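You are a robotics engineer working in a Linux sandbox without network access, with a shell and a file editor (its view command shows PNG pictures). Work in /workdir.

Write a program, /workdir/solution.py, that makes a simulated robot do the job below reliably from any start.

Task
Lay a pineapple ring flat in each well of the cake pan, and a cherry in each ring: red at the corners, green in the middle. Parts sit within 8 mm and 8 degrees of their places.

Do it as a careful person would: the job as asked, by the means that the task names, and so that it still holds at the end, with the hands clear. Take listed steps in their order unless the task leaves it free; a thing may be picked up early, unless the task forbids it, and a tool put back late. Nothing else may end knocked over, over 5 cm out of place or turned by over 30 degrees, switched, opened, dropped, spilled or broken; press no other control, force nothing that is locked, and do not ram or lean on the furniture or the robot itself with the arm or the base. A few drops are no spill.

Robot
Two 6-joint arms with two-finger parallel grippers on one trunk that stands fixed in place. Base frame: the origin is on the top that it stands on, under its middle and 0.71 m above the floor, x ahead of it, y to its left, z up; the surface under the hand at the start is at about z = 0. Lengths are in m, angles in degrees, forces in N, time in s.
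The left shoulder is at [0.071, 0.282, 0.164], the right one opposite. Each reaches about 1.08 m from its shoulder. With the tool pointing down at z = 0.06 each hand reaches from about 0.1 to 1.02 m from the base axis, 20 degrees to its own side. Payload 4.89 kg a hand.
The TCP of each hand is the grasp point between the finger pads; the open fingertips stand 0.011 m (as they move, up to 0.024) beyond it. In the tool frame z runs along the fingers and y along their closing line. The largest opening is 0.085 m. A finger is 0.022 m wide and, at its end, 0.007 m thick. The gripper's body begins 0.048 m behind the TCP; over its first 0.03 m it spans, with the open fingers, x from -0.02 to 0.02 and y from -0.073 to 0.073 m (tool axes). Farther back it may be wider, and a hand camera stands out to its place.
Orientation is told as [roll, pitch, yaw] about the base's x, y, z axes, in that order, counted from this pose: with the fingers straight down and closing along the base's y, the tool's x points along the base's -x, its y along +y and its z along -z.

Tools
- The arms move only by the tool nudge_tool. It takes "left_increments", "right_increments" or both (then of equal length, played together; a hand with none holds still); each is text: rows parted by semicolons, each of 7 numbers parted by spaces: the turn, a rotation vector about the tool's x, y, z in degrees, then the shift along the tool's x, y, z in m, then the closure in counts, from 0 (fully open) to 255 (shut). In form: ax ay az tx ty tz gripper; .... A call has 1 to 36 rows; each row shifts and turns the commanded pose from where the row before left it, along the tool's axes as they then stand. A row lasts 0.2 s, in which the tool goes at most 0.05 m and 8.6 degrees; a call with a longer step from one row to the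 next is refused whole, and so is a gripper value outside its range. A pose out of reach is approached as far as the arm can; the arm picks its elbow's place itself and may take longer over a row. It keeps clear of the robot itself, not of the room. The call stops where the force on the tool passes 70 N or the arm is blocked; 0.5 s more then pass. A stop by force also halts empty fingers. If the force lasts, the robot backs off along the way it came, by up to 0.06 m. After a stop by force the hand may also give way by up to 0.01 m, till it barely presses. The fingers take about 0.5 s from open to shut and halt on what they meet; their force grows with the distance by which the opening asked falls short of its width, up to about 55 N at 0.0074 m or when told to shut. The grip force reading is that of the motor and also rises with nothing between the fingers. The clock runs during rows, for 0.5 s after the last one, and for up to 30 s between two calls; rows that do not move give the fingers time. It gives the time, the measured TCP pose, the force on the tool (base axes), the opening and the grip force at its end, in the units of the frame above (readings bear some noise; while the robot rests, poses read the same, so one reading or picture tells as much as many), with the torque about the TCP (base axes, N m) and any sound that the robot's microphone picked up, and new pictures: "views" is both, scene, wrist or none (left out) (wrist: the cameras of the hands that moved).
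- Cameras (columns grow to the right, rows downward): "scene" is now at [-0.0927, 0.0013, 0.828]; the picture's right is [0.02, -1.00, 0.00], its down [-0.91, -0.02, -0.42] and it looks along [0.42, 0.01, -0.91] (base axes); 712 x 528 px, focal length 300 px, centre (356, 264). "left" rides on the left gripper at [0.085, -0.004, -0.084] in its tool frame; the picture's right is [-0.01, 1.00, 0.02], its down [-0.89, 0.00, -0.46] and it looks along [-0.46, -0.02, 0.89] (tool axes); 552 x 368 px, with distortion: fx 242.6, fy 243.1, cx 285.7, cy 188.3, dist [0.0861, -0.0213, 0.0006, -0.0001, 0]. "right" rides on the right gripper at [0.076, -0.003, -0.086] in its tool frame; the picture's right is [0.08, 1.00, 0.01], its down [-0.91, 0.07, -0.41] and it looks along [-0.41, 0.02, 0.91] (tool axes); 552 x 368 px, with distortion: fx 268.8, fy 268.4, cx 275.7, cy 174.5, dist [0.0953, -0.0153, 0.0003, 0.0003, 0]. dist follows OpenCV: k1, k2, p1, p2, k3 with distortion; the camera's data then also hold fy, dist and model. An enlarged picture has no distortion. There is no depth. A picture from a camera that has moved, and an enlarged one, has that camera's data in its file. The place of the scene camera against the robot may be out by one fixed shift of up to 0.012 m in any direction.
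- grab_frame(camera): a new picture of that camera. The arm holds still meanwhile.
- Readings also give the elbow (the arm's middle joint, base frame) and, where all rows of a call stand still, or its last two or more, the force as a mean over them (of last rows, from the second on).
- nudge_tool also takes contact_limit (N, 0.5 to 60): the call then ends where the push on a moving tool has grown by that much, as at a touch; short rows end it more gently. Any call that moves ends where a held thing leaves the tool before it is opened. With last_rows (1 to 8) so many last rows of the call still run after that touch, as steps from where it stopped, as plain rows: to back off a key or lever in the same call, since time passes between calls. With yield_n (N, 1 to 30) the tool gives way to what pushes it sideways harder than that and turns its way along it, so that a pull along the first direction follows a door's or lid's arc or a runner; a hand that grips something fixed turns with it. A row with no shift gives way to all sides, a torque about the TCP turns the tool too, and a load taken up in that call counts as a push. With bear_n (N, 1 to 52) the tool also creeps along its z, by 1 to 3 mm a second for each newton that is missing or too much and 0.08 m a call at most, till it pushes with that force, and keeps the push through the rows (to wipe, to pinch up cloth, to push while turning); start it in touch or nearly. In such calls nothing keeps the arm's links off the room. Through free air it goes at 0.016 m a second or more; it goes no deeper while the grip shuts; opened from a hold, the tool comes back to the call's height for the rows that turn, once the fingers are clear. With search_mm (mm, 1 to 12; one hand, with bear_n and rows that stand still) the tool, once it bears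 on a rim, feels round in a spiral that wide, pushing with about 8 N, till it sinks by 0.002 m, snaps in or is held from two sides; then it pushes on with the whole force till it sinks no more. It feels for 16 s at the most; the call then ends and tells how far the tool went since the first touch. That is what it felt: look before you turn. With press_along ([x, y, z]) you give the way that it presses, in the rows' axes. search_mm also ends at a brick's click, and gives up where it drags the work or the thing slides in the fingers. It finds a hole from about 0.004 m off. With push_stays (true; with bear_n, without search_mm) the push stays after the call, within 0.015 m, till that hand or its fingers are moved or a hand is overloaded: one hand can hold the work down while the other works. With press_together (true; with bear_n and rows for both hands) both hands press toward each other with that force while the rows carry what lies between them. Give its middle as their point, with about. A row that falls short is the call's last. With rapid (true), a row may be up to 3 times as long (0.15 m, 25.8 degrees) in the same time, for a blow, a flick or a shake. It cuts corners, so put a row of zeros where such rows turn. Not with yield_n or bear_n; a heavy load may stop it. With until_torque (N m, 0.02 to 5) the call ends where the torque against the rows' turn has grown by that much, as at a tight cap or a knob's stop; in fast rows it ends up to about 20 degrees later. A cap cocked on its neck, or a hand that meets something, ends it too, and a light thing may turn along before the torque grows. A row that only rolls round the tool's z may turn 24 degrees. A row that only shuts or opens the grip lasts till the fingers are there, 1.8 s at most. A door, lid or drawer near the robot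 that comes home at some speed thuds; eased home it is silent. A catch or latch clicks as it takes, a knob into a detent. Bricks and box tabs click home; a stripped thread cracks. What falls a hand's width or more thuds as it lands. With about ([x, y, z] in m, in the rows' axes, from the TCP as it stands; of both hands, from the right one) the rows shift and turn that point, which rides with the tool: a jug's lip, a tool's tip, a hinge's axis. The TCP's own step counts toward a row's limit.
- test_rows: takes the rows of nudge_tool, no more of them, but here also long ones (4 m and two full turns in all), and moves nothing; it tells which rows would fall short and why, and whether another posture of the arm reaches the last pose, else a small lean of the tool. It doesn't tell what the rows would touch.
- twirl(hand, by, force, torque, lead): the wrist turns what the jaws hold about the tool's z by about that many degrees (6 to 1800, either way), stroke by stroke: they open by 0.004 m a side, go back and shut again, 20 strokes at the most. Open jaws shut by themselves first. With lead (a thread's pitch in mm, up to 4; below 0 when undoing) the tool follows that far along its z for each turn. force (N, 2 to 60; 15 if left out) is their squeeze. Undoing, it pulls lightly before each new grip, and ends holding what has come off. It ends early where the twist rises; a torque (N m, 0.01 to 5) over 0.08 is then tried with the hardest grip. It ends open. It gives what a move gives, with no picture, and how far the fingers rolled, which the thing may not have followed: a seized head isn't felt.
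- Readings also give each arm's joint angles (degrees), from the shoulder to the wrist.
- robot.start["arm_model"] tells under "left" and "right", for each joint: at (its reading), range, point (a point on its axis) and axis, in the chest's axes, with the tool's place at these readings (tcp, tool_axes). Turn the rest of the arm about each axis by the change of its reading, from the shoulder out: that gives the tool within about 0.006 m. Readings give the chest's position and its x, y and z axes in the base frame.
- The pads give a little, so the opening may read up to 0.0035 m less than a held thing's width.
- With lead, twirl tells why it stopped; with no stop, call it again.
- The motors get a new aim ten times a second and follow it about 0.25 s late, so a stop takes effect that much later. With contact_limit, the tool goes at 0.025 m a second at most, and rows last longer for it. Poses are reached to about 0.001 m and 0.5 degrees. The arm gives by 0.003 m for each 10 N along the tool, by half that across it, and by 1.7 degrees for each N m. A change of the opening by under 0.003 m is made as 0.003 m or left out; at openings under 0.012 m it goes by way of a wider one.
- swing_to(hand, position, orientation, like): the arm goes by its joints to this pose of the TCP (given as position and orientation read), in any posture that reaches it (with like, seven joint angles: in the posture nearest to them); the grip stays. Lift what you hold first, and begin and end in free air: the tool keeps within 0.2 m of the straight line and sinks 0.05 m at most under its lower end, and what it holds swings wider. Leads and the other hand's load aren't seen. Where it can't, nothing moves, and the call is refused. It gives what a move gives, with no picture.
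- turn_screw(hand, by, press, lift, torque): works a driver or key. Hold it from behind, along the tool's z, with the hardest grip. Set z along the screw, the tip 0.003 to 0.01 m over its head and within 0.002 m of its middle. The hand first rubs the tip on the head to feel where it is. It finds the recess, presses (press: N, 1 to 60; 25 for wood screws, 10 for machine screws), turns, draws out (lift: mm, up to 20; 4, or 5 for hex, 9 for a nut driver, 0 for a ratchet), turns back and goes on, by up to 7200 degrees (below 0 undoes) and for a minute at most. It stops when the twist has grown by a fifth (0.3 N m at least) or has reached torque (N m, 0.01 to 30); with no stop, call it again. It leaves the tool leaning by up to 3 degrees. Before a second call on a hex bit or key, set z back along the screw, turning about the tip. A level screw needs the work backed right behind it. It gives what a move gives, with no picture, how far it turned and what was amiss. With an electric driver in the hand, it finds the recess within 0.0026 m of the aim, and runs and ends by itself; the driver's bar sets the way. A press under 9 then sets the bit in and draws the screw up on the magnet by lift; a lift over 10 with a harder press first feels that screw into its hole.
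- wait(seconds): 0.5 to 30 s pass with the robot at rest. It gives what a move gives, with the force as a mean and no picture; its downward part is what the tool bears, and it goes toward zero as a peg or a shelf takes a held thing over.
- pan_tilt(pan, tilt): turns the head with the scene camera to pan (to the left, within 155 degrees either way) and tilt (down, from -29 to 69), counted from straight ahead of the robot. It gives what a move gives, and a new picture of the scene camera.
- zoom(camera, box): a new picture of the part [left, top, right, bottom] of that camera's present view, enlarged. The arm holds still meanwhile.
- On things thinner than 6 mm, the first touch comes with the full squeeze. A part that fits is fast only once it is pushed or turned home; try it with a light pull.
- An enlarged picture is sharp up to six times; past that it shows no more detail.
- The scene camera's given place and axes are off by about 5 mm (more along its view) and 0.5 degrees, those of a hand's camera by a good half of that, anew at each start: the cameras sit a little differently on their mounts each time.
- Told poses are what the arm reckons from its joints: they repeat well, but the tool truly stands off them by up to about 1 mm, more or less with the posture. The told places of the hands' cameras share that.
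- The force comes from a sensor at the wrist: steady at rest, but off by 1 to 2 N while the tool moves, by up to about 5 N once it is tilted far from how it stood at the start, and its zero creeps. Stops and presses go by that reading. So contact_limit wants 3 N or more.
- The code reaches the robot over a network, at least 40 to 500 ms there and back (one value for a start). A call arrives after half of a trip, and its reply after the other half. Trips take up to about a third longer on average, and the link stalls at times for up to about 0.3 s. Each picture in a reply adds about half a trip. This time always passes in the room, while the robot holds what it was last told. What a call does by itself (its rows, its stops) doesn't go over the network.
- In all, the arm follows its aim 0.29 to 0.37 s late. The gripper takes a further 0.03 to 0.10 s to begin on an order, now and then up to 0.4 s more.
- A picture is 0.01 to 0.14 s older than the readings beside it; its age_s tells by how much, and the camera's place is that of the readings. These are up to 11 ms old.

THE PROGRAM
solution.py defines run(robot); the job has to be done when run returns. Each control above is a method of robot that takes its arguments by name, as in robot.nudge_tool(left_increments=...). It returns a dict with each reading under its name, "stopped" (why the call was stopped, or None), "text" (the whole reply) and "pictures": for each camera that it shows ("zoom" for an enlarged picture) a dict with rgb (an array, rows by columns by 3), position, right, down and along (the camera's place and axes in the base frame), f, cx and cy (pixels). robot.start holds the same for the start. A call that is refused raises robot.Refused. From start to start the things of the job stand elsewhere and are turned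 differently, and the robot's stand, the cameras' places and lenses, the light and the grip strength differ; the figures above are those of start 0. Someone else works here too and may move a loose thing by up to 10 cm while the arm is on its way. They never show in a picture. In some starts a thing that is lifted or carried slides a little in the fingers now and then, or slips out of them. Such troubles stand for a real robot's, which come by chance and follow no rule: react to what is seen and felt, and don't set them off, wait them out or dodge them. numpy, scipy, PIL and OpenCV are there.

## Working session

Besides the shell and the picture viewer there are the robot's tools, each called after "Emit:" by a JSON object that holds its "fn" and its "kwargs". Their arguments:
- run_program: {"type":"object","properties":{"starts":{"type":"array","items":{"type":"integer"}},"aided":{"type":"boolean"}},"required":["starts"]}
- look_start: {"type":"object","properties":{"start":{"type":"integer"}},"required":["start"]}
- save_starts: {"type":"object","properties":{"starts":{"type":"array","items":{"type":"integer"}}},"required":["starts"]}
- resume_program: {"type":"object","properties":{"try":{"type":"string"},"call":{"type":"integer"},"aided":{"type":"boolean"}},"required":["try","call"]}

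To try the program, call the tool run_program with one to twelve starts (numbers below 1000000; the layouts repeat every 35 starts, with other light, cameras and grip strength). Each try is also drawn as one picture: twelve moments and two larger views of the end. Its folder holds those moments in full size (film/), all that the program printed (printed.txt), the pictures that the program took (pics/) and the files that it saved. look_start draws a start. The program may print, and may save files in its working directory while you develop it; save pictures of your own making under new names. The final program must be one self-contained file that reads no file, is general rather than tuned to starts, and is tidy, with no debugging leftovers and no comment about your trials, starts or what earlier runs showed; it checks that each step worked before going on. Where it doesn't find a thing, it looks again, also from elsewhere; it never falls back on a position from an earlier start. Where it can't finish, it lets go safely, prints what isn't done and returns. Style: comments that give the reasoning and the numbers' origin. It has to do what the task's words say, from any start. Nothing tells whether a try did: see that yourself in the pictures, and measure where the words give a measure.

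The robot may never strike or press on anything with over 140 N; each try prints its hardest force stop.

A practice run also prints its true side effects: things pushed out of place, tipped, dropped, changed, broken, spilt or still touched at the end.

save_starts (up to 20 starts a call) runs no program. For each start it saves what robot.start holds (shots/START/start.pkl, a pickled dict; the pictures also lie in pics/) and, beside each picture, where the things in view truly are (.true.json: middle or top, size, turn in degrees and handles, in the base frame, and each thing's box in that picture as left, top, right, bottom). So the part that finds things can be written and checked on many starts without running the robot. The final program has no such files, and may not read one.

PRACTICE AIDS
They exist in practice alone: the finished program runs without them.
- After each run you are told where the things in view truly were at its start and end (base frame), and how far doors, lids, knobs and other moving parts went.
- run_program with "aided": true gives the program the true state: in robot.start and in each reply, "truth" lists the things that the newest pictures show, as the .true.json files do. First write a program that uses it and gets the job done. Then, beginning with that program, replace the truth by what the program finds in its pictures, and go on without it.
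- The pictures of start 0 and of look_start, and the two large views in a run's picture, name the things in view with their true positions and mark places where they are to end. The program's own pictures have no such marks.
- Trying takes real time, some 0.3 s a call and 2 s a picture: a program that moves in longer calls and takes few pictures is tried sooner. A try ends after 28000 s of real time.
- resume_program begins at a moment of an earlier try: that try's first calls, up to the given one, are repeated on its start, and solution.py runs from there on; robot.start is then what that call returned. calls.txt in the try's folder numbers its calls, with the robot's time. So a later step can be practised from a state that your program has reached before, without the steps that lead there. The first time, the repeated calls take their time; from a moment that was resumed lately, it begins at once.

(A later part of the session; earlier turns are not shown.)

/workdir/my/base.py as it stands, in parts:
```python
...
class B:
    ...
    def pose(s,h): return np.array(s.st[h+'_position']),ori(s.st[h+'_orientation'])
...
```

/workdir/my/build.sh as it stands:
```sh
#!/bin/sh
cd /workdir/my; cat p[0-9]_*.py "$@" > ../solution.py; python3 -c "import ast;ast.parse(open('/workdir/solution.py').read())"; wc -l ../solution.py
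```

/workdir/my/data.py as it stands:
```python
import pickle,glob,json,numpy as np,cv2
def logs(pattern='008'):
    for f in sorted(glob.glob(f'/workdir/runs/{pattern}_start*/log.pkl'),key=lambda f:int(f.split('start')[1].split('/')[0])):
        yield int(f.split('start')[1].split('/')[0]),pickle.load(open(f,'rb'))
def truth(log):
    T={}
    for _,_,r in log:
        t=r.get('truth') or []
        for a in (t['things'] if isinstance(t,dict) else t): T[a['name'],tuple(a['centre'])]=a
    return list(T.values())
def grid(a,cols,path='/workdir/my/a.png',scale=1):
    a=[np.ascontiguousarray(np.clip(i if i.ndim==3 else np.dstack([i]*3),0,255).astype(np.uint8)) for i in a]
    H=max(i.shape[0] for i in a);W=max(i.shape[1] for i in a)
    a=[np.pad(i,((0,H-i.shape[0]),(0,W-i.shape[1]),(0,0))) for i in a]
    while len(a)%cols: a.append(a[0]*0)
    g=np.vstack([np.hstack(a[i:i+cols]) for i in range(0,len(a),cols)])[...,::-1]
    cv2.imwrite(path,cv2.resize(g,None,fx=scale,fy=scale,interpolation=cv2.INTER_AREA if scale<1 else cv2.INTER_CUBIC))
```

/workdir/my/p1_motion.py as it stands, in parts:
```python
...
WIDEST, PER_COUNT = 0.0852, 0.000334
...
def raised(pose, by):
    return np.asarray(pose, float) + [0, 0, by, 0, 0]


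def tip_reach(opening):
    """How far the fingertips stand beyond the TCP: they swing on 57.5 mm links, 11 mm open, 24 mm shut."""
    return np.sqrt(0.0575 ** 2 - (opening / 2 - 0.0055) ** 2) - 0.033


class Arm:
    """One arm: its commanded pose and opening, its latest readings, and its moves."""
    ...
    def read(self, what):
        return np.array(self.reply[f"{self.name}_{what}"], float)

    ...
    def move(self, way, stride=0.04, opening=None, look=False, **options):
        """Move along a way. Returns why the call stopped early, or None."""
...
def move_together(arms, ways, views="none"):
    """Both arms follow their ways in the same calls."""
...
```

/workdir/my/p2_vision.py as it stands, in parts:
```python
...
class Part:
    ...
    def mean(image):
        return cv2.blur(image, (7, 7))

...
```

View /workdir/runs/011_start0/film.png

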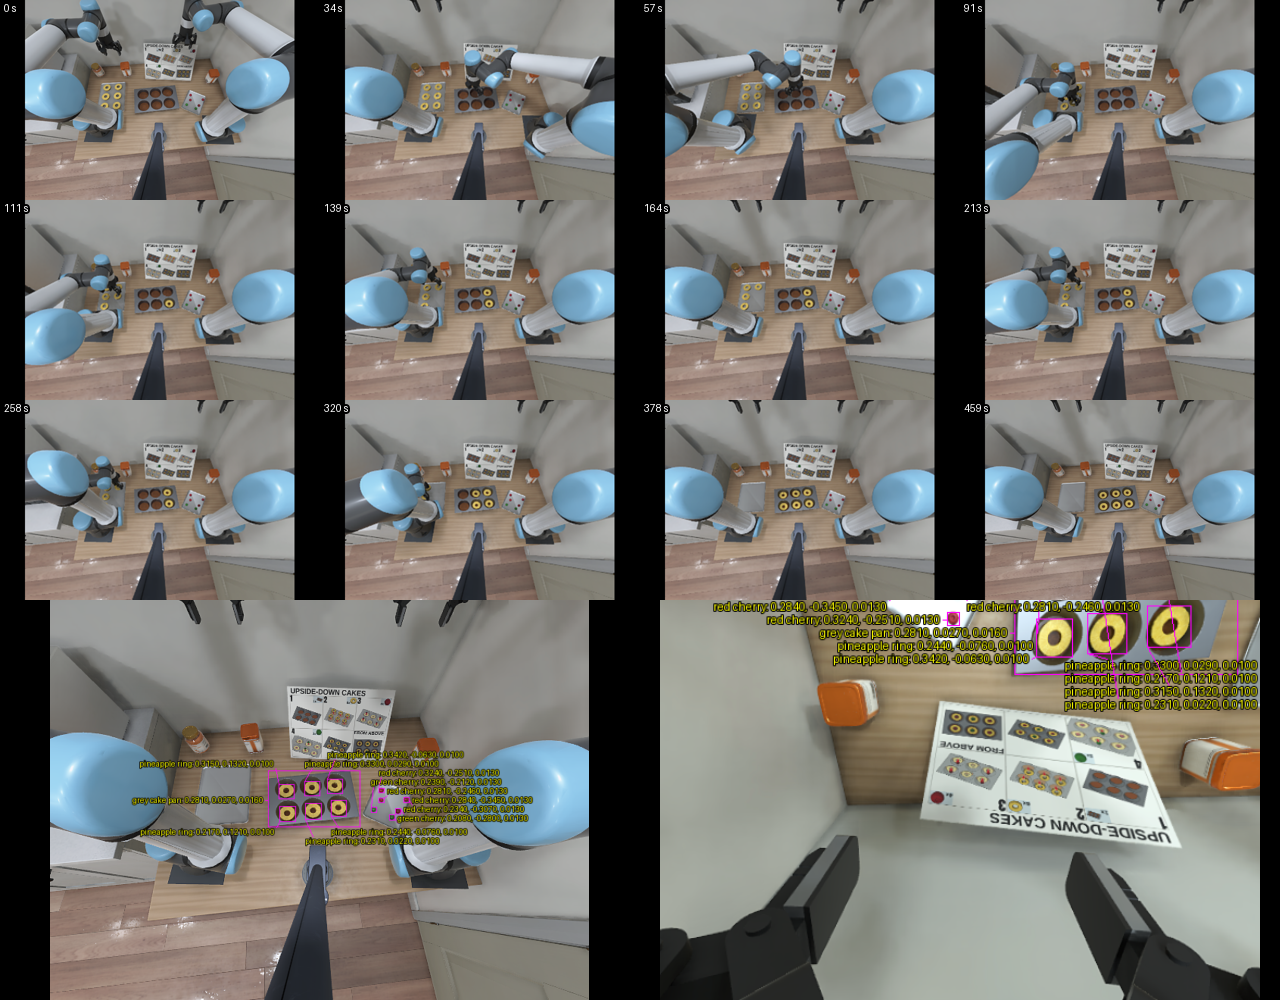

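```bash
cd /workdir; awk '$2>139 && $2<157' runs/011_start0/calls.txt | tr '\n' ';'; awk '$2>382 && $2<396' runs/011_start0/calls.txt | tr '\n' ';'; cat > solution.py <<'EOF'
def run(robot):
    h='left' if robot.start['left_position'][2]<.2 else 'right'
    w=.0584 if h=='left' else .0208
    def show(t,r): print(t,r[h+'_position'],r[h+'_width'],r[h+'_grasp_force'],r[h+'_contact_force'],r['clock'],r['stopped'])
    show('start',robot.start)
    def to(o,views='none'):
        c=round((.0852-o)/.000334); r=robot.nudge_tool(**{h+'_increments':'; '.join(['0 0 0 0 0 0 %d'%c]*2)},views=views); show('%.4f'%(.0852-.000334*c),r)
    for s in (.002,.0031,.0042) if h=='left' else (.0012,.0023,.0034):
        to(w-s,'wrist')
        print([(r[h+'_width'],r[h+'_grasp_force']) for r in [robot.wait(seconds=.5) for _ in range(4)]])
        to(w-s+.005)
EOF
```

```text
55 139.4 s nudge_tool;56 141.7 s nudge_tool;57 144.9 s nudge_tool;58 146.3 s nudge_tool;59 147.5 s nudge_tool;60 148.9 s nudge_tool;61 150.2 s nudge_tool;62 151.6 s nudge_tool;63 153.0 s nudge_tool;64 154.4 s nudge_tool;65 155.6 s nudge_tool;173 382.4 s nudge_tool;174 384.5 s nudge_tool;175 387.8 s nudge_tool;176 389.2 s nudge_tool;177 390.4 s nudge_tool;178 391.8 s nudge_tool;179 393.1 s nudge_tool;180 394.6 s nudge_tool;
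```

Emit:
{"fn": "resume_program", "kwargs": {"try": "011_start0", "call": 175}}

```text
start 0: the program ran to its end; ended at 409 s after 18 calls; force stops 0; side effects: cake cherry2 broken; the hand isn't clear of cake cherry2; picture: runs/012_start0/film.png
truly, at the start (base frame, m): grey cake pan middle [0.281, 0.027, 0.016], turned -83.0 degrees; pineapple ring middle [0.216, 0.424, 0.01], turned 95.0 degrees; pineapple ring middle [0.224, 0.33, 0.01], turned 142.0 degrees; pineapple ring middle [0.3, 0.431, 0.01], turned -171.0 degrees; pineapple ring middle [0.308, 0.338, 0.01], turned -124.0 degrees; pineapple ring middle [0.383, 0.439, 0.01], turned -77.0 degrees; pineapple ring middle [0.392, 0.345, 0.01], turned -30.0 degrees; red cherry middle [0.284, -0.345, 0.013], turned -78.0 degrees; green cherry middle [0.239, -0.212, 0.013], turned -114.0 degrees; red cherry middle [0.28, -0.245, 0.013], turned -29.0 degrees; red cherry middle [0.323, -0.251, 0.013], turned 83.0 degrees; green cherry middle [0.208, -0.28, 0.013], turned 21.0 degrees; red cherry middle [0.234, -0.307, 0.013], turned -95.0 degrees; lid middle [0.542, 0.289, 0.1], turned 101.0 degrees; tea tin middle [0.542, 0.289, 0.052], turned 101.0 degrees; cake leaflet middle [0.566, -0.074, 0.124], turned -92.0 degrees
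truly, at the end (base frame, m): grey cake pan middle [0.281, 0.027, 0.016], turned -83.0 degrees; pineapple ring middle [0.33, 0.029, 0.01], turned 47.0 degrees; pineapple ring middle [0.244, -0.076, 0.01], turned 144.0 degrees; pineapple ring middle [0.217, 0.121, 0.01], turned -169.0 degrees; pineapple ring middle [0.342, -0.063, 0.01], turned -123.0 degrees; pineapple ring middle [0.315, 0.132, 0.01], turned -77.0 degrees; pineapple ring middle [0.231, 0.022, 0.01], turned -30.0 degrees; red cherry middle [0.284, -0.345, 0.013], turned -78.0 degrees; green cherry middle [0.239, -0.212, 0.013], turned -114.0 degrees; red cherry middle [0.279, -0.245, 0.013], turned -27.0 degrees; red cherry middle [0.324, -0.251, 0.013], turned 83.0 degrees; green cherry middle [0.208, -0.28, 0.013], turned 21.0 degrees; red cherry middle [0.234, -0.307, 0.013], turned -95.0 degrees; small steel tray middle [0.267, -0.273, 0.003], turned -115.0 degrees; tea tin middle [0.477, -0.431, 0.052], turned 96.0 degrees; lid middle [0.477, -0.431, 0.1], turned 96.0 degrees
start [0.2796, -0.2435, 0.0349] 0.0303 0.0 [-0.2, -0.5, 0.5] 387.8 None
0.0197 [0.2796, -0.2435, 0.0349] 0.0201 1.4 [-0.5, -0.3, 0.9] 389.2 None
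[(0.0201, 1.8), (0.0195, 1.4), (0.0195, 1.5), (0.0201, 1.0)]
0.0247 [0.2796, -0.2435, 0.0349] 0.0249 0.1 [-0.1, -0.8, 0.5] 395.0 None
0.0184 [0.2795, -0.2435, 0.035] 0.0189 0.0 [-0.3, -0.9, 0.3] 396.5 stopped in row 2 (right hand): the held thing left the tool; the commanded pose is now the measured one
[(0.0189, 0.0), (0.0189, 0.0), (0.0189, 0.0), (0.0189, 0.0)]
0.0234 [0.2795, -0.2435, 0.035] 0.024 0.0 [-0.3, -0.6, 0.1] 402.1 None
0.0174 [0.2795, -0.2435, 0.0349] 0.018 0.2 [-0.2, -0.7, 0.4] 403.6 None
[(0.018, 0.0), (0.018, 0.0), (0.018, 0.0), (0.018, 0.1)]
0.0224 [0.2795, -0.2435, 0.0349] 0.0228 0.0 [0.0, -1.0, 0.3] 409.4 None
```

```bash
cd /workdir; ls runs/012_start0/pics | grep png | tail -5; python3 - <<'EOF'
import sys; sys.path.insert(0,'my')
from data import *
F=['runs/011_start0/pics/209_right.png']+sorted(glob.glob('runs/012_start0/pics/*right.png'))[-3:]+['runs/011_start0/pics/%s_left.png'%n for n in ('074','197')]
ims=[]
for f in F:
    im=cv2.imread(f)[...,::-1]; im=im[170:330,190:400] if 'right' in f else im[120:360,130:445]
    ims.append(cv2.resize(im,(525,400),interpolation=cv2.INTER_CUBIC))
grid(ims,3)
EOF
```

```text
212_right.png
218_right.png
225_right.png
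```

View /workdir/my/a.png

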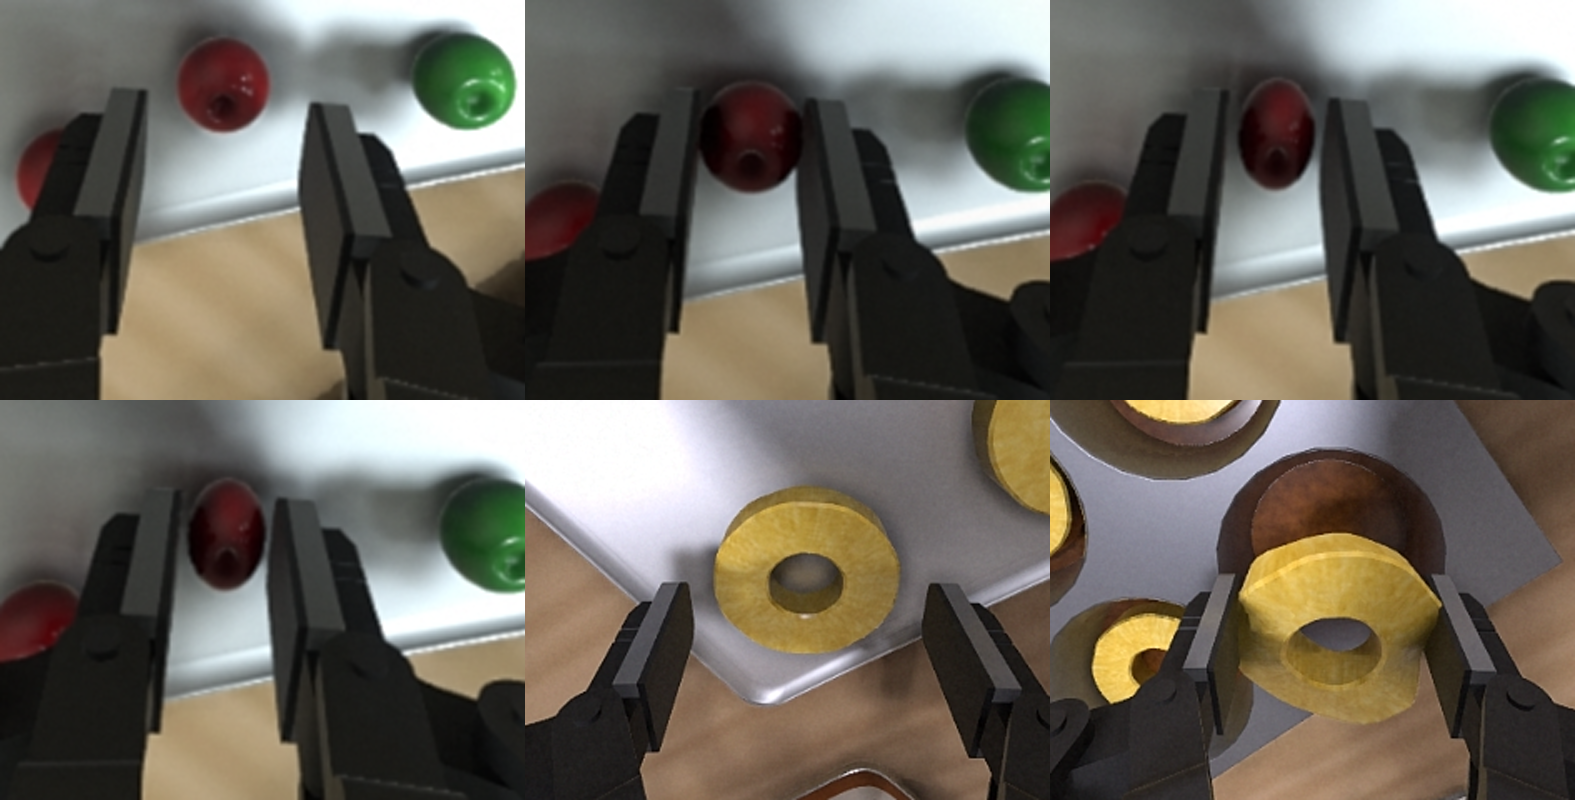

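```bash
cd /workdir; cat my/p1_motion.py > solution.py; cat >> solution.py <<'EOF'
def run(robot):
    arms=[Arm(robot,'left'),Arm(robot,'right')]
    r=move_together(arms,[[np.r_[a.pose[:2],0.35,a.pose[3:]],np.array([0.42,0.2*a.side,0.36,0,0])] for a in arms],'both')
    T=r['truth']; o=open('dbg.txt','w')
    for a,word in ((arms[1],'cherry'),(arms[0],'ring')):
        P=sorted([t for t in T if word in t['name']],key=lambda t:-np.hypot(*(np.array(t['centre'][:2])-a.base[:2])))[:3]
        for k,t in enumerate(P):
            w=np.mean(t['size'][:2]); p=np.r_[t['centre'][:2],t['centre'][2]-.0025+tip_reach(w),-45*a.side,0]
            a.move([raised(p,.15),raised(p,.02)],opening=w+.01); a.move([p],stride=.005); out=[]
            for s in (np.arange(.0007,.0055,.00067) if word=='cherry' else [(.0007,.0013,.002,.0027,.0033,.002,.0013),(.002,.002,.002),(.0033,.0033,.002)][k]):
                st=a.move([],opening=w-s); f1=a.read('grasp_force'); w1=a.read('width')
                a.move([],look=word=='ring' and k>0)
                out.append('%.1f:%.1f/%.1f,%.1f/%.1f'%(a.opening*1e3,w1*1e3,f1,a.read('width')*1e3,a.read('grasp_force')))
                if st: out.append('STOP'); break
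                a.move([],opening=w+(.01,.004,.004)[k])
            print(t['name'],t['centre'],t['size'],' '.join(out),file=o,flush=True)
            a.move([],opening=w+.008); a.move([raised(p,.02)],look=word=='ring'); a.move([raised(p,.15)])
        a.move([np.array([0.42,0.2*a.side,0.36,0,0])])
EOF
```

```text
(no output)
```

Emit:
{"fn": "run_program", "kwargs": {"starts": [0,19], "aided": true}}

```text
start 0: the program ran to its end; ended at 162 s after 99 calls; force stops 0; side effects: cake cherry1 broken; cake cherry3 broken; picture: runs/013_start0/film.png
truly, at the start (base frame, m): grey cake pan middle [0.281, 0.027, 0.016], turned -83.0 degrees; pineapple ring middle [0.216, 0.424, 0.01], turned 95.0 degrees; pineapple ring middle [0.224, 0.33, 0.01], turned 142.0 degrees; pineapple ring middle [0.3, 0.431, 0.01], turned -171.0 degrees; pineapple ring middle [0.308, 0.338, 0.01], turned -124.0 degrees; pineapple ring middle [0.383, 0.439, 0.01], turned -77.0 degrees; pineapple ring middle [0.392, 0.345, 0.01], turned -30.0 degrees; red cherry middle [0.284, -0.345, 0.013], turned -78.0 degrees; green cherry middle [0.239, -0.212, 0.013], turned -114.0 degrees; red cherry middle [0.28, -0.245, 0.013], turned -29.0 degrees; red cherry middle [0.323, -0.251, 0.013], turned 83.0 degrees; green cherry middle [0.208, -0.28, 0.013], turned 21.0 degrees; red cherry middle [0.234, -0.307, 0.013], turned -95.0 degrees; lid middle [0.542, 0.289, 0.1], turned 101.0 degrees; tea tin middle [0.542, 0.289, 0.052], turned 101.0 degrees; cake leaflet middle [0.566, -0.074, 0.124], turned -92.0 degrees
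truly, at the end (base frame, m): grey cake pan middle [0.281, 0.027, 0.016], turned -83.0 degrees; pineapple ring middle [0.216, 0.424, 0.01], turned 95.0 degrees; pineapple ring middle [0.224, 0.33, 0.01], turned 142.0 degrees; pineapple ring middle [0.3, 0.431, 0.01], turned -171.0 degrees; pineapple ring middle [0.309, 0.337, 0.01], turned -125.0 degrees; pineapple ring middle [0.383, 0.439, 0.01], turned -77.0 degrees; pineapple ring middle [0.393, 0.345, 0.01], turned -39.0 degrees; red cherry middle [0.285, -0.345, 0.013], turned -78.0 degrees; green cherry middle [0.239, -0.212, 0.013], turned -114.0 degrees; red cherry middle [0.28, -0.245, 0.013], turned -27.0 degrees; red cherry middle [0.323, -0.25, 0.013], turned 81.0 degrees; green cherry middle [0.208, -0.28, 0.013], turned 21.0 degrees; red cherry middle [0.234, -0.306, 0.013], turned -95.0 degrees; lid middle [0.542, 0.289, 0.1], turned 101.0 degrees; cake leaflet middle [0.566, -0.074, 0.124], turned -92.0 degrees; tea tin middle [0.542, 0.289, 0.052], turned 101.0 degrees

start 19: the program ran to its end; ended at 187 s after 125 calls; force stops 0; side effects: none; picture: runs/013_start19/film.png
truly, at the start (base frame, m): grey cake pan middle [0.262, -0.075, 0.01], turned 160.0 degrees; pineapple ring middle [0.264, 0.291, 0.004], turned 95.0 degrees; pineapple ring middle [0.272, 0.198, 0.004], turned 142.0 degrees; pineapple ring middle [0.355, 0.299, 0.004], turned -171.0 degrees; pineapple ring middle [0.364, 0.206, 0.004], turned -124.0 degrees; pineapple ring middle [0.447, 0.306, 0.004], turned -77.0 degrees; pineapple ring middle [0.456, 0.214, 0.004], turned -30.0 degrees; red cherry middle [0.202, -0.387, 0.007], turned -164.0 degrees; green cherry middle [0.289, -0.455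, 0.007], turned -43.0 degrees; red cherry middle [0.209, -0.471, 0.007], turned 95.0 degrees; red cherry middle [0.329, -0.43, 0.007], turned 67.0 degrees; green cherry middle [0.237, -0.386, 0.007], turned 178.0 degrees; red cherry middle [0.335, -0.373, 0.007], turned -123.0 degrees; tumbler middle [0.379, -0.602, 0.041], turned 9.0 degrees; cake leaflet middle [0.636, -0.117, 0.132], turned -92.0 degrees; small steel tray middle [0.273, -0.418, -0.003], turned -72.0 degrees
truly, at the end (base frame, m): grey cake pan middle [0.262, -0.075, 0.01], turned 160.0 degrees; pineapple ring middle [0.264, 0.291, 0.004], turned 95.0 degrees; pineapple ring middle [0.272, 0.198, 0.004], turned 142.0 degrees; pineapple ring middle [0.355, 0.299, 0.004], turned -171.0 degrees; pineapple ring middle [0.364, 0.205, 0.004], turned -125.0 degrees; pineapple ring middle [0.447, 0.306, 0.004], turned -76.0 degrees; pineapple ring middle [0.457, 0.212, 0.004], turned -31.0 degrees; red cherry middle [0.202, -0.387, 0.007], turned -164.0 degrees; green cherry middle [0.289, -0.455, 0.007], turned -43.0 degrees; red cherry middle [0.209, -0.471, 0.007], turned 95.0 degrees; red cherry middle [0.33, -0.43, 0.007], turned 68.0 degrees; green cherry middle [0.237, -0.386, 0.007], turned 178.0 degrees; red cherry middle [0.335, -0.374, 0.007], turned -124.0 degrees; cake leaflet middle [0.636, -0.117, 0.132], turned -92.0 degrees; lid middle [0.517, 0.441, 0.094], turned -165.0 degrees; large steel tray middle [0.36, 0.252, -0.003], turned -85.0 degrees
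```

```bash
cd /workdir; cat runs/013_*/dbg.txt; python3 - <<'EOF'
import sys; sys.path.insert(0,'my')
from data import *
F=sorted(glob.glob('runs/013_start0/pics/*left.png'))[2:]
grid([cv2.resize(cv2.imread(f)[120:360,130:445,::-1],(420,320),interpolation=cv2.INTER_CUBIC) for f in F],3)
EOF
```

```text
red cherry [0.323, -0.251, 0.013] [0.021, 0.02, 0.019] 19.7:20.4/0.4,20.4/0.1 19.1:19.5/1.7,19.5/2.1 18.4:18.3/0.0,18.3/0.0 STOP
red cherry [0.28, -0.245, 0.013] [0.021, 0.02, 0.019] 19.7:20.1/1.5,20.1/1.2 19.1:19.5/2.6,19.5/2.6 18.4:19.2/3.8,19.2/4.2 17.7:18.0/2.1,18.0/1.7 STOP
green cherry [0.239, -0.212, 0.013] [0.021, 0.02, 0.019] 19.7:20.4/2.1,20.4/2.8 19.1:20.1/3.3,20.1/3.8 18.4:18.3/0.3,18.3/0.5 STOP
pineapple ring [0.392, 0.345, 0.01] [0.058, 0.058, 0.013] 57.1:58.5/4.3,58.5/4.0 56.8:55.5/3.1,55.5/2.7 56.1:54.9/3.7,54.9/3.3 55.1:54.0/3.7,54.0/4.2 54.8:55.5/2.9,55.5/2.8 56.1:55.2/3.3,55.2/3.2 56.8:57.6/2.6,57.6/2.3
pineapple ring [0.383, 0.439, 0.01] [0.058, 0.058, 0.013] 56.1:57.6/6.0,57.6/5.9 56.1:57.6/6.1,57.6/5.3 56.1:57.6/5.5,57.6/5.4
pineapple ring [0.308, 0.338, 0.01] [0.058, 0.058, 0.013] 54.8:55.5/4.4,55.5/4.0 54.8:54.3/5.2,54.3/5.2 56.1:57.3/3.8,57.3/4.1
red cherry [0.335, -0.373, 0.007] [0.022, 0.021, 0.02] 20.7:21.6/1.1,21.6/1.0 20.1:20.9/0.5,20.9/0.6 STOP
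red cherry [0.329, -0.43, 0.007] [0.022, 0.021, 0.02] 20.7:21.6/0.3,21.6/1.4 20.1:21.2/1.8,21.2/2.6 19.4:20.9/3.9,20.9/4.3 18.7:20.9/4.1,20.9/3.8 18.1:20.9/4.9,20.9/4.6 17.4:20.5/5.2,20.5/4.8 16.7:20.5/6.4,20.5/7.1 16.1:20.5/8.5,20.5/8.8
green cherry [0.289, -0.455, 0.007] [0.022, 0.021, 0.02] 20.7:20.5/0.0,20.5/0.1 20.1:19.4/0.1,19.4/0.0 19.4:19.4/0.1,19.4/0.0 18.7:18.4/0.0,18.4/0.0 18.1:18.4/0.1,18.4/0.0 17.4:17.6/0.1,17.6/0.0 16.7:16.6/0.1,16.6/0.0 16.1:16.6/0.0,16.6/0.0
pineapple ring [0.456, 0.214, 0.004] [0.06, 0.06, 0.014] 59.1:61.6/4.0,61.6/4.2 58.8:60.5/3.4,60.5/3.3 58.1:60.5/3.9,60.5/3.8 57.1:60.5/6.2,60.5/6.0 56.8:60.5/8.2,60.5/7.4 58.1:60.5/4.5,60.5/4.3 58.8:60.5/3.7,60.5/3.8
pineapple ring [0.447, 0.306, 0.004] [0.06, 0.06, 0.014] 58.1:60.1/3.3,60.1/3.1 58.1:60.1/4.0,60.1/3.7 58.1:60.1/3.9,60.1/4.0
pineapple ring [0.364, 0.206, 0.004] [0.06, 0.06, 0.014] 56.8:59.0/4.3,59.0/4.4 56.8:59.0/4.2,59.0/3.8 58.1:59.8/4.4,59.8/4.1
```

View /workdir/my/a.png

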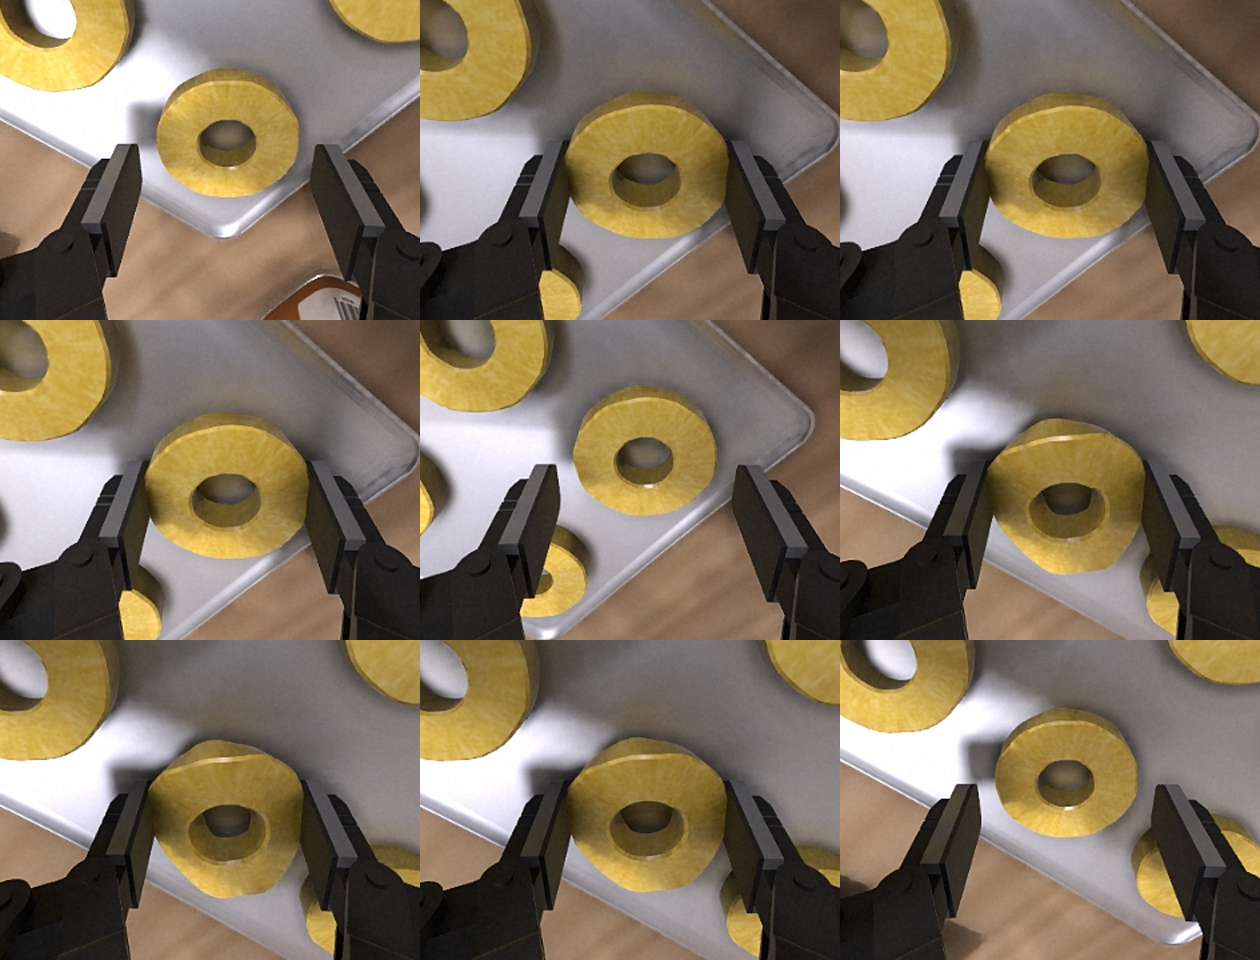

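```bash
cd /workdir
cat my/p1_motion.py > solution.py; cat >> solution.py <<'EOF'
def run(robot):
    arms=[Arm(robot,'left'),Arm(robot,'right')]; a=arms[1]
    a.move([np.r_[a.pose[:2],0.35,a.pose[3:]],np.array([0.45,-0.22,0.36,0,0])],look=True)
    T=a.reply['truth']; o=open('dbg.txt','w')
    P=sorted([t for t in T if 'cherry' in t['name']],key=lambda t:-np.hypot(*(np.array(t['centre'][:2])-a.base[:2])))[:2]
    for k,t in enumerate(P):
        w=np.mean(t['size'][:2]); p=np.r_[t['centre'][:2],t['centre'][2]-.0025+tip_reach(w),45,0]
        a.move([raised(p,.15),raised(p,.02)],opening=w+.01); a.move([p],stride=.005); out=[]
        c0=round((WIDEST-w-.0003)/PER_COUNT)
        for c in range(c0,c0+15):
            r=robot.nudge_tool(right_increments='; '.join('0 0 0 0 0 0 %d'%x for x in (c-(12,30)[k],c,c)))
            out.append('%.1f/%.1f'%((w-r['right_width'])*1e3,r['right_grasp_force'])+('STOP' if r['stopped'] else ''))
        print(t['name'],t['centre'],t['size'],'first squeeze %.1f:'%(1e3*(w-WIDEST+PER_COUNT*c0)),' '.join(out),file=o,flush=True)
        a.move([],opening=w+.008); a.move([raised(p,.02)],look=True); a.move([raised(p,.15)])
EOF
```

```text
(no output)
```

Emit:
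{"fn": "run_program", "kwargs": {"starts": [0,2,3,7,9,29,35,70], "aided": true}}

```text
start 0: the program ran to its end; ended at 76 s after 41 calls; force stops 0; side effects: cake cherry3 broken; picture: runs/014_start0/film.png
truly, at the start (base frame, m): grey cake pan middle [0.281, 0.027, 0.016], turned -83.0 degrees; pineapple ring middle [0.216, 0.424, 0.01], turned 95.0 degrees; pineapple ring middle [0.224, 0.33, 0.01], turned 142.0 degrees; pineapple ring middle [0.3, 0.431, 0.01], turned -171.0 degrees; pineapple ring middle [0.308, 0.338, 0.01], turned -124.0 degrees; pineapple ring middle [0.383, 0.439, 0.01], turned -77.0 degrees; pineapple ring middle [0.392, 0.345, 0.01], turned -30.0 degrees; red cherry middle [0.284, -0.345, 0.013], turned -78.0 degrees; green cherry middle [0.239, -0.212, 0.013], turned -114.0 degrees; red cherry middle [0.28, -0.245, 0.013], turned -29.0 degrees; red cherry middle [0.323, -0.251, 0.013], turned 83.0 degrees; green cherry middle [0.208, -0.28, 0.013], turned 21.0 degrees; red cherry middle [0.234, -0.307, 0.013], turned -95.0 degrees; lid middle [0.542, 0.289, 0.1], turned 101.0 degrees; tea tin middle [0.542, 0.289, 0.052], turned 101.0 degrees; cake leaflet middle [0.566, -0.074, 0.124], turned -92.0 degrees
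truly, at the end (base frame, m): grey cake pan middle [0.281, 0.027, 0.016], turned -83.0 degrees; pineapple ring middle [0.216, 0.424, 0.01], turned 95.0 degrees; pineapple ring middle [0.224, 0.33, 0.01], turned 142.0 degrees; pineapple ring middle [0.3, 0.431, 0.01], turned -171.0 degrees; pineapple ring middle [0.308, 0.338, 0.01], turned -124.0 degrees; pineapple ring middle [0.383, 0.439, 0.01], turned -77.0 degrees; pineapple ring middle [0.392, 0.345, 0.01], turned -30.0 degrees; red cherry middle [0.285, -0.345, 0.013], turned -78.0 degrees; green cherry middle [0.24, -0.212, 0.013], turned -114.0 degrees; red cherry middle [0.28, -0.245, 0.013], turned -28.0 degrees; red cherry middle [0.324, -0.25, 0.013], turned 81.0 degrees; green cherry middle [0.209, -0.28, 0.013], turned 21.0 degrees; red cherry middle [0.234, -0.306, 0.013], turned -95.0 degrees; lid middle [0.542, 0.289, 0.1], turned 101.0 degrees; small steel tray middle [0.267, -0.273, 0.003], turned -115.0 degrees; tea tin middle [0.542, 0.289, 0.052], turned 101.0 degrees

start 2: the program ran to its end; ended at 74 s after 41 calls; force stops 0; side effects: none; picture: runs/014_start2/film.png
truly, at the start (base frame, m): grey cake pan middle [0.219, -0.085, 0.013], turned 48.0 degrees; pineapple ring middle [0.218, 0.288, 0.008], turned 76.0 degrees; pineapple ring middle [0.197, 0.207, 0.008], turned 123.0 degrees; pineapple ring middle [0.299, 0.267, 0.008], turned 170.0 degrees; pineapple ring middle [0.279, 0.187, 0.008], turned -143.0 degrees; pineapple ring middle [0.38, 0.246, 0.008], turned -96.0 degrees; pineapple ring middle [0.36, 0.166, 0.008], turned -49.0 degrees; red cherry middle [0.237, -0.312, 0.01], turned 117.0 degrees; green cherry middle [0.292, -0.41, 0.01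], turned -125.0 degrees; red cherry middle [0.207, -0.343, 0.01], turned 124.0 degrees; red cherry middle [0.271, -0.383, 0.01], turned 37.0 degrees; green cherry middle [0.303, -0.322, 0.01], turned -57.0 degrees; red cherry middle [0.332, -0.352, 0.01], turned 22.0 degrees; cake leaflet middle [0.507, -0.105, 0.126], turned -102.0 degrees; lid middle [0.614, 0.263, 0.093], turned 149.0 degrees; tea tin middle [0.614, 0.263, 0.048], turned 149.0 degrees
truly, at the end (base frame, m): grey cake pan middle [0.219, -0.085, 0.013], turned 48.0 degrees; pineapple ring middle [0.218, 0.288, 0.008], turned 76.0 degrees; pineapple ring middle [0.197, 0.207, 0.008], turned 123.0 degrees; pineapple ring middle [0.299, 0.267, 0.008], turned 170.0 degrees; pineapple ring middle [0.279, 0.187, 0.008], turned -143.0 degrees; pineapple ring middle [0.38, 0.246, 0.008], turned -96.0 degrees; pineapple ring middle [0.36, 0.166, 0.008], turned -49.0 degrees; red cherry middle [0.237, -0.312, 0.01], turned 117.0 degrees; green cherry middle [0.292, -0.41, 0.01], turned -125.0 degrees; red cherry middle [0.207, -0.343, 0.01], turned 124.0 degrees; red cherry middle [0.271, -0.383, 0.01], turned 37.0 degrees; green cherry middle [0.269, -0.352, 0.01], turned -60.0 degrees; red cherry middle [0.332, -0.352, 0.01], turned 21.0 degrees; small steel tray middle [0.289, -0.345, 0.002], turned -123.0 degrees; lid middle [0.222, -0.506, 0.085], turned 103.0 degrees; spice jar middle [0.222, -0.506, 0.044], turned 103.0 degrees

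start 3: the program ran to its end; ended at 91 s after 41 calls; force stops 0; side effects: none; picture: runs/014_start3/film.png
truly, at the start (base frame, m): grey cake pan middle [0.243, -0.016, 0.005], turned -161.0 degrees; pineapple ring middle [0.066, 0.252, 0.001], turned 115.0 degrees; pineapple ring middle [0.103, 0.173, 0.001], turned 162.0 degrees; pineapple ring middle [0.141, 0.287, 0.001], turned -151.0 degrees; pineapple ring middle [0.178, 0.207, 0.001], turned -104.0 degrees; pineapple ring middle [0.216, 0.322, 0.001], turned -57.0 degrees; pineapple ring middle [0.253, 0.242, 0.001], turned -10.0 degrees; red cherry middle [0.277, -0.333, 0.003], turned 35.0 degrees; green cherry middle [0.203, -0.269, 0.003], turned 137.0 degrees; red cherry middle [0.306, -0.258, 0.003], turned -68.0 degrees; red cherry middle [0.338, -0.312, 0.003], turned 65.0 degrees; green cherry middle [0.226, -0.348, 0.003], turned 166.0 degrees; red cherry middle [0.244, -0.255, 0.003], turned -159.0 degrees; cake leaflet middle [0.495, 0.102, 0.125], turned -75.0 degrees; lid middle [0.333, -0.447, 0.093], turned 145.0 degrees; small steel tray middle [0.278, -0.292, -0.006], turned -63.0 degrees
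truly, at the end (base frame, m): grey cake pan middle [0.243, -0.016, 0.005], turned -161.0 degrees; pineapple ring middle [0.066, 0.252, 0.001], turned 115.0 degrees; pineapple ring middle [0.103, 0.173, 0.001], turned 162.0 degrees; pineapple ring middle [0.141, 0.287, 0.001], turned -151.0 degrees; pineapple ring middle [0.178, 0.207, 0.001], turned -104.0 degrees; pineapple ring middle [0.216, 0.322, 0.001], turned -57.0 degrees; pineapple ring middle [0.253, 0.242, 0.001], turned -10.0 degrees; red cherry middle [0.277, -0.333, 0.003], turned 35.0 degrees; green cherry middle [0.203, -0.269, 0.003], turned 137.0 degrees; red cherry middle [0.307, -0.258, 0.003], turned -68.0 degrees; red cherry middle [0.338, -0.312, 0.003], turned 65.0 degrees; green cherry middle [0.226, -0.348, 0.003], turned 166.0 degrees; red cherry middle [0.244, -0.255, 0.003], turned -159.0 degrees; small steel tray middle [0.278, -0.292, -0.006], turned -63.0 degrees; lid middle [0.333, -0.447, 0.093], turned 145.0 degrees; tea tin middle [0.333, -0.447, 0.044], turned 145.0 degrees

start 7: the program ran to its end; ended at 84 s after 41 calls; force stops 0; side effects: cake cherry0 broken; picture: runs/014_start7/film.png
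truly, at the start (base frame, m): grey cake pan middle [0.301, 0.001, 0.012], turned 175.0 degrees; pineapple ring middle [0.196, 0.445, 0.007], turned 105.0 degrees; pineapple ring middle [0.224, 0.34, 0.007], turned 152.0 degrees; pineapple ring middle [0.288, 0.469, 0.007], turned -161.0 degrees; pineapple ring middle [0.315, 0.364, 0.007], turned -114.0 degrees; pineapple ring middle [0.38, 0.493, 0.007], turned -67.0 degrees; pineapple ring middle [0.407, 0.388, 0.007], turned -20.0 degrees; red cherry middle [0.369, -0.233, 0.01], turned -4.0 degrees; green cherry middle [0.377, -0.297, 0.01], turned 37.0 degrees; red cherry middle [0.298, -0.322, 0.01], turned 15.0 degrees; red cherry middle [0.31, -0.267, 0.01], turned 76.0 degrees; green cherry middle [0.254, -0.277, 0.01], turned 46.0 degrees; red cherry middle [0.258, -0.358, 0.01], turned 80.0 degrees; cake leaflet middle [0.632, -0.029, 0.131], turned -87.0 degrees; large steel tray middle [0.302, 0.416, 0.0], turned -75.0 degrees; tumbler middle [0.585, -0.43, 0.045], turned -112.0 degrees
truly, at the end (base frame, m): grey cake pan middle [0.301, 0.001, 0.012], turned 175.0 degrees; pineapple ring middle [0.196, 0.445, 0.007], turned 105.0 degrees; pineapple ring middle [0.224, 0.34, 0.007], turned 152.0 degrees; pineapple ring middle [0.288, 0.469, 0.007], turned -161.0 degrees; pineapple ring middle [0.315, 0.364, 0.007], turned -114.0 degrees; pineapple ring middle [0.38, 0.493, 0.007], turned -67.0 degrees; pineapple ring middle [0.407, 0.388, 0.007], turned -20.0 degrees; red cherry middle [0.368, -0.233, 0.01], turned -4.0 degrees; green cherry middle [0.35, -0.308, 0.01], turned 40.0 degrees; red cherry middle [0.298, -0.322, 0.01], turned 15.0 degrees; red cherry middle [0.31, -0.267, 0.01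], turned 76.0 degrees; green cherry middle [0.254, -0.277, 0.01], turned 46.0 degrees; red cherry middle [0.258, -0.358, 0.01], turned 80.0 degrees; small steel tray middle [0.309, -0.291, -0.001], turned -77.0 degrees; tumbler middle [0.585, -0.43, 0.045], turned -112.0 degrees; cake leaflet middle [0.632, -0.029, 0.131], turned -87.0 degrees

start 9: the program ran to its end; ended at 74 s after 41 calls; force stops 0; side effects: cake cherry0 broken; picture: runs/014_start9/film.png
truly, at the start (base frame, m): grey cake pan middle [0.368, -0.003, 0.012], turned -94.0 degrees; pineapple ring middle [0.209, 0.435, 0.006], turned 73.0 degrees; pineapple ring middle [0.181, 0.342, 0.006], turned 120.0 degrees; pineapple ring middle [0.3, 0.406, 0.006], turned 167.0 degrees; pineapple ring middle [0.272, 0.314, 0.006], turned -146.0 degrees; pineapple ring middle [0.391, 0.378, 0.006], turned -99.0 degrees; pineapple ring middle [0.363, 0.286, 0.006], turned -52.0 degrees; red cherry middle [0.405, -0.329, 0.01], turned -173.0 degrees; green cherry middle [0.286, -0.281, 0.01], turned -66.0 degrees; red cherry middle [0.337, -0.344, 0.01], turned 20.0 degrees; red cherry middle [0.365, -0.373, 0.01], turned 177.0 degrees; green cherry middle [0.251, -0.306, 0.01], turned -145.0 degrees; red cherry middle [0.343, -0.309, 0.01], turned 171.0 degrees; lid middle [0.533, 0.306, 0.094], turned 122.0 degrees; spice jar middle [0.533, 0.306, 0.048], turned 122.0 degrees; tumbler middle [0.546, -0.317, 0.044], turned -69.0 degrees
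truly, at the end (base frame, m): grey cake pan middle [0.368, -0.003, 0.012], turned -94.0 degrees; pineapple ring middle [0.209, 0.435, 0.006], turned 73.0 degrees; pineapple ring middle [0.181, 0.342, 0.006], turned 120.0 degrees; pineapple ring middle [0.3, 0.406, 0.006], turned 167.0 degrees; pineapple ring middle [0.272, 0.314, 0.006], turned -146.0 degrees; pineapple ring middle [0.391, 0.378, 0.006], turned -99.0 degrees; pineapple ring middle [0.363, 0.286, 0.006], turned -52.0 degrees; red cherry middle [0.404, -0.329, 0.01], turned -171.0 degrees; green cherry middle [0.286, -0.281, 0.01], turned -66.0 degrees; red cherry middle [0.337, -0.344, 0.01], turned 20.0 degrees; red cherry middle [0.364, -0.373, 0.01], turned 178.0 degrees; green cherry middle [0.251, -0.306, 0.01], turned -145.0 degrees; red cherry middle [0.343, -0.309, 0.01], turned 171.0 degrees; lid middle [0.281, -0.52, 0.111], turned 147.0 degrees; small steel tray middle [0.33, -0.325, 0.0], turned -116.0 degrees; tea tin middle [0.281, -0.52, 0.056], turned 147.0 degrees

start 29: the program ran to its end; ended at 86 s after 41 calls; force stops 0; side effects: none; picture: runs/014_start29/film.png
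truly, at the start (base frame, m): grey cake pan middle [0.265, -0.03, 0.006], turned -4.0 degrees; pineapple ring middle [0.16, 0.243, 0.001], turned 110.0 degrees; pineapple ring middle [0.189, 0.162, 0.001], turned 157.0 degrees; pineapple ring middle [0.25, 0.275, 0.001], turned -156.0 degrees; pineapple ring middle [0.28, 0.194, 0.001], turned -109.0 degrees; pineapple ring middle [0.341, 0.307, 0.001], turned -62.0 degrees; pineapple ring middle [0.37, 0.227, 0.001], turned -15.0 degrees; red cherry middle [0.221, -0.248, 0.003], turned -52.0 degrees; green cherry middle [0.306, -0.283, 0.003], turned 177.0 degrees; red cherry middle [0.235, -0.316, 0.003], turned -27.0 degrees; red cherry middle [0.265, -0.301, 0.003], turned 34.0 degrees; green cherry middle [0.272, -0.254, 0.003], turned -144.0 degrees; red cherry middle [0.335, -0.249, 0.003], turned -139.0 degrees; lid middle [0.42, -0.262, 0.081], turned 122.0 degrees; cake leaflet middle [0.594, -0.061, 0.124], turned -86.0 degrees; spice jar middle [0.42, -0.262, 0.038], turned 122.0 degrees
truly, at the end (base frame, m): grey cake pan middle [0.265, -0.03, 0.006], turned -4.0 degrees; pineapple ring middle [0.16, 0.243, 0.001], turned 110.0 degrees; pineapple ring middle [0.189, 0.162, 0.001], turned 157.0 degrees; pineapple ring middle [0.25, 0.275, 0.001], turned -156.0 degrees; pineapple ring middle [0.28, 0.194, 0.001], turned -109.0 degrees; pineapple ring middle [0.341, 0.307, 0.001], turned -62.0 degrees; pineapple ring middle [0.37, 0.227, 0.001], turned -15.0 degrees; red cherry middle [0.222, -0.248, 0.003], turned -52.0 degrees; green cherry middle [0.306, -0.283, 0.003], turned 177.0 degrees; red cherry middle [0.236, -0.316, 0.003], turned -27.0 degrees; red cherry middle [0.265, -0.301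, 0.003], turned 34.0 degrees; green cherry middle [0.273, -0.254, 0.003], turned -144.0 degrees; red cherry middle [0.336, -0.249, 0.003], turned -140.0 degrees; lid middle [0.42, -0.262, 0.081], turned 122.0 degrees; spice jar middle [0.42, -0.262, 0.038], turned 122.0 degrees; small steel tray middle [0.265, -0.28, -0.005], turned -87.0 degrees

start 35: the program ran to its end; ended at 72 s after 41 calls; force stops 0; side effects: cake cherry3 broken; picture: runs/014_start35/film.png
truly, at the start (base frame, m): grey cake pan middle [0.281, 0.027, 0.016], turned -83.0 degrees; pineapple ring middle [0.216, 0.424, 0.01], turned 95.0 degrees; pineapple ring middle [0.224, 0.33, 0.01], turned 142.0 degrees; pineapple ring middle [0.3, 0.431, 0.01], turned -171.0 degrees; pineapple ring middle [0.308, 0.338, 0.01], turned -124.0 degrees; pineapple ring middle [0.383, 0.439, 0.01], turned -77.0 degrees; pineapple ring middle [0.392, 0.345, 0.01], turned -30.0 degrees; red cherry middle [0.284, -0.345, 0.013], turned -78.0 degrees; green cherry middle [0.239, -0.212, 0.013], turned -114.0 degrees; red cherry middle [0.28, -0.245, 0.013], turned -29.0 degrees; red cherry middle [0.323, -0.251, 0.013], turned 83.0 degrees; green cherry middle [0.208, -0.28, 0.013], turned 21.0 degrees; red cherry middle [0.234, -0.307, 0.013], turned -95.0 degrees; lid middle [0.542, 0.289, 0.1], turned 101.0 degrees; cake leaflet middle [0.566, -0.074, 0.124], turned -92.0 degrees; tea tin middle [0.542, 0.289, 0.052], turned 101.0 degrees
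truly, at the end (base frame, m): grey cake pan middle [0.281, 0.027, 0.016], turned -83.0 degrees; pineapple ring middle [0.216, 0.424, 0.01], turned 95.0 degrees; pineapple ring middle [0.224, 0.33, 0.01], turned 142.0 degrees; pineapple ring middle [0.3, 0.431, 0.01], turned -171.0 degrees; pineapple ring middle [0.308, 0.338, 0.01], turned -124.0 degrees; pineapple ring middle [0.383, 0.439, 0.01], turned -77.0 degrees; pineapple ring middle [0.392, 0.345, 0.01], turned -30.0 degrees; red cherry middle [0.284, -0.345, 0.013], turned -78.0 degrees; green cherry middle [0.239, -0.212, 0.013], turned -114.0 degrees; red cherry middle [0.28, -0.245, 0.013], turned -27.0 degrees; red cherry middle [0.323, -0.251, 0.013], turned 81.0 degrees; green cherry middle [0.208, -0.28, 0.013], turned 21.0 degrees; red cherry middle [0.234, -0.307, 0.013], turned -95.0 degrees; small steel tray middle [0.266, -0.273, 0.003], turned -115.0 degrees; lid middle [0.542, 0.289, 0.1], turned 101.0 degrees; tea tin middle [0.477, -0.431, 0.052], turned 96.0 degrees

start 70: the program ran to its end; ended at 72 s after 41 calls; force stops 0; side effects: cake cherry2 broken; cake cherry3 broken; picture: runs/014_start70/film.png
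truly, at the start (base frame, m): grey cake pan middle [0.281, 0.027, 0.016], turned -83.0 degrees; pineapple ring middle [0.216, 0.424, 0.01], turned 95.0 degrees; pineapple ring middle [0.224, 0.33, 0.01], turned 142.0 degrees; pineapple ring middle [0.3, 0.431, 0.01], turned -171.0 degrees; pineapple ring middle [0.308, 0.338, 0.01], turned -124.0 degrees; pineapple ring middle [0.383, 0.439, 0.01], turned -77.0 degrees; pineapple ring middle [0.392, 0.345, 0.01], turned -30.0 degrees; red cherry middle [0.284, -0.345, 0.013], turned -78.0 degrees; green cherry middle [0.239, -0.212, 0.013], turned -114.0 degrees; red cherry middle [0.28, -0.245, 0.013], turned -29.0 degrees; red cherry middle [0.323, -0.251, 0.013], turned 83.0 degrees; green cherry middle [0.208, -0.28, 0.013], turned 21.0 degrees; red cherry middle [0.234, -0.307, 0.013], turned -95.0 degrees; cake leaflet middle [0.568, -0.074, 0.124], turned -92.0 degrees; lid middle [0.542, 0.289, 0.1], turned 101.0 degrees; lid middle [0.534, 0.532, 0.1], turned -94.0 degrees
truly, at the end (base frame, m): grey cake pan middle [0.281, 0.027, 0.016], turned -83.0 degrees; pineapple ring middle [0.216, 0.424, 0.01], turned 95.0 degrees; pineapple ring middle [0.224, 0.33, 0.01], turned 142.0 degrees; pineapple ring middle [0.3, 0.431, 0.01], turned -171.0 degrees; pineapple ring middle [0.308, 0.338, 0.01], turned -124.0 degrees; pineapple ring middle [0.383, 0.439, 0.01], turned -77.0 degrees; pineapple ring middle [0.392, 0.345, 0.01], turned -30.0 degrees; red cherry middle [0.284, -0.345, 0.013], turned -78.0 degrees; green cherry middle [0.239, -0.212, 0.013], turned -114.0 degrees; red cherry middle [0.279, -0.245, 0.013], turned -28.0 degrees; red cherry middle [0.323, -0.251, 0.013], turned 84.0 degrees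; green cherry middle [0.208, -0.28, 0.013], turned 21.0 degrees; red cherry middle [0.234, -0.307, 0.013], turned -95.0 degrees; small steel tray middle [0.266, -0.273, 0.003], turned -115.0 degrees; lid middle [0.542, 0.289, 0.1], turned 101.0 degrees; lid middle [0.534, 0.532, 0.1], turned -94.0 degrees
```

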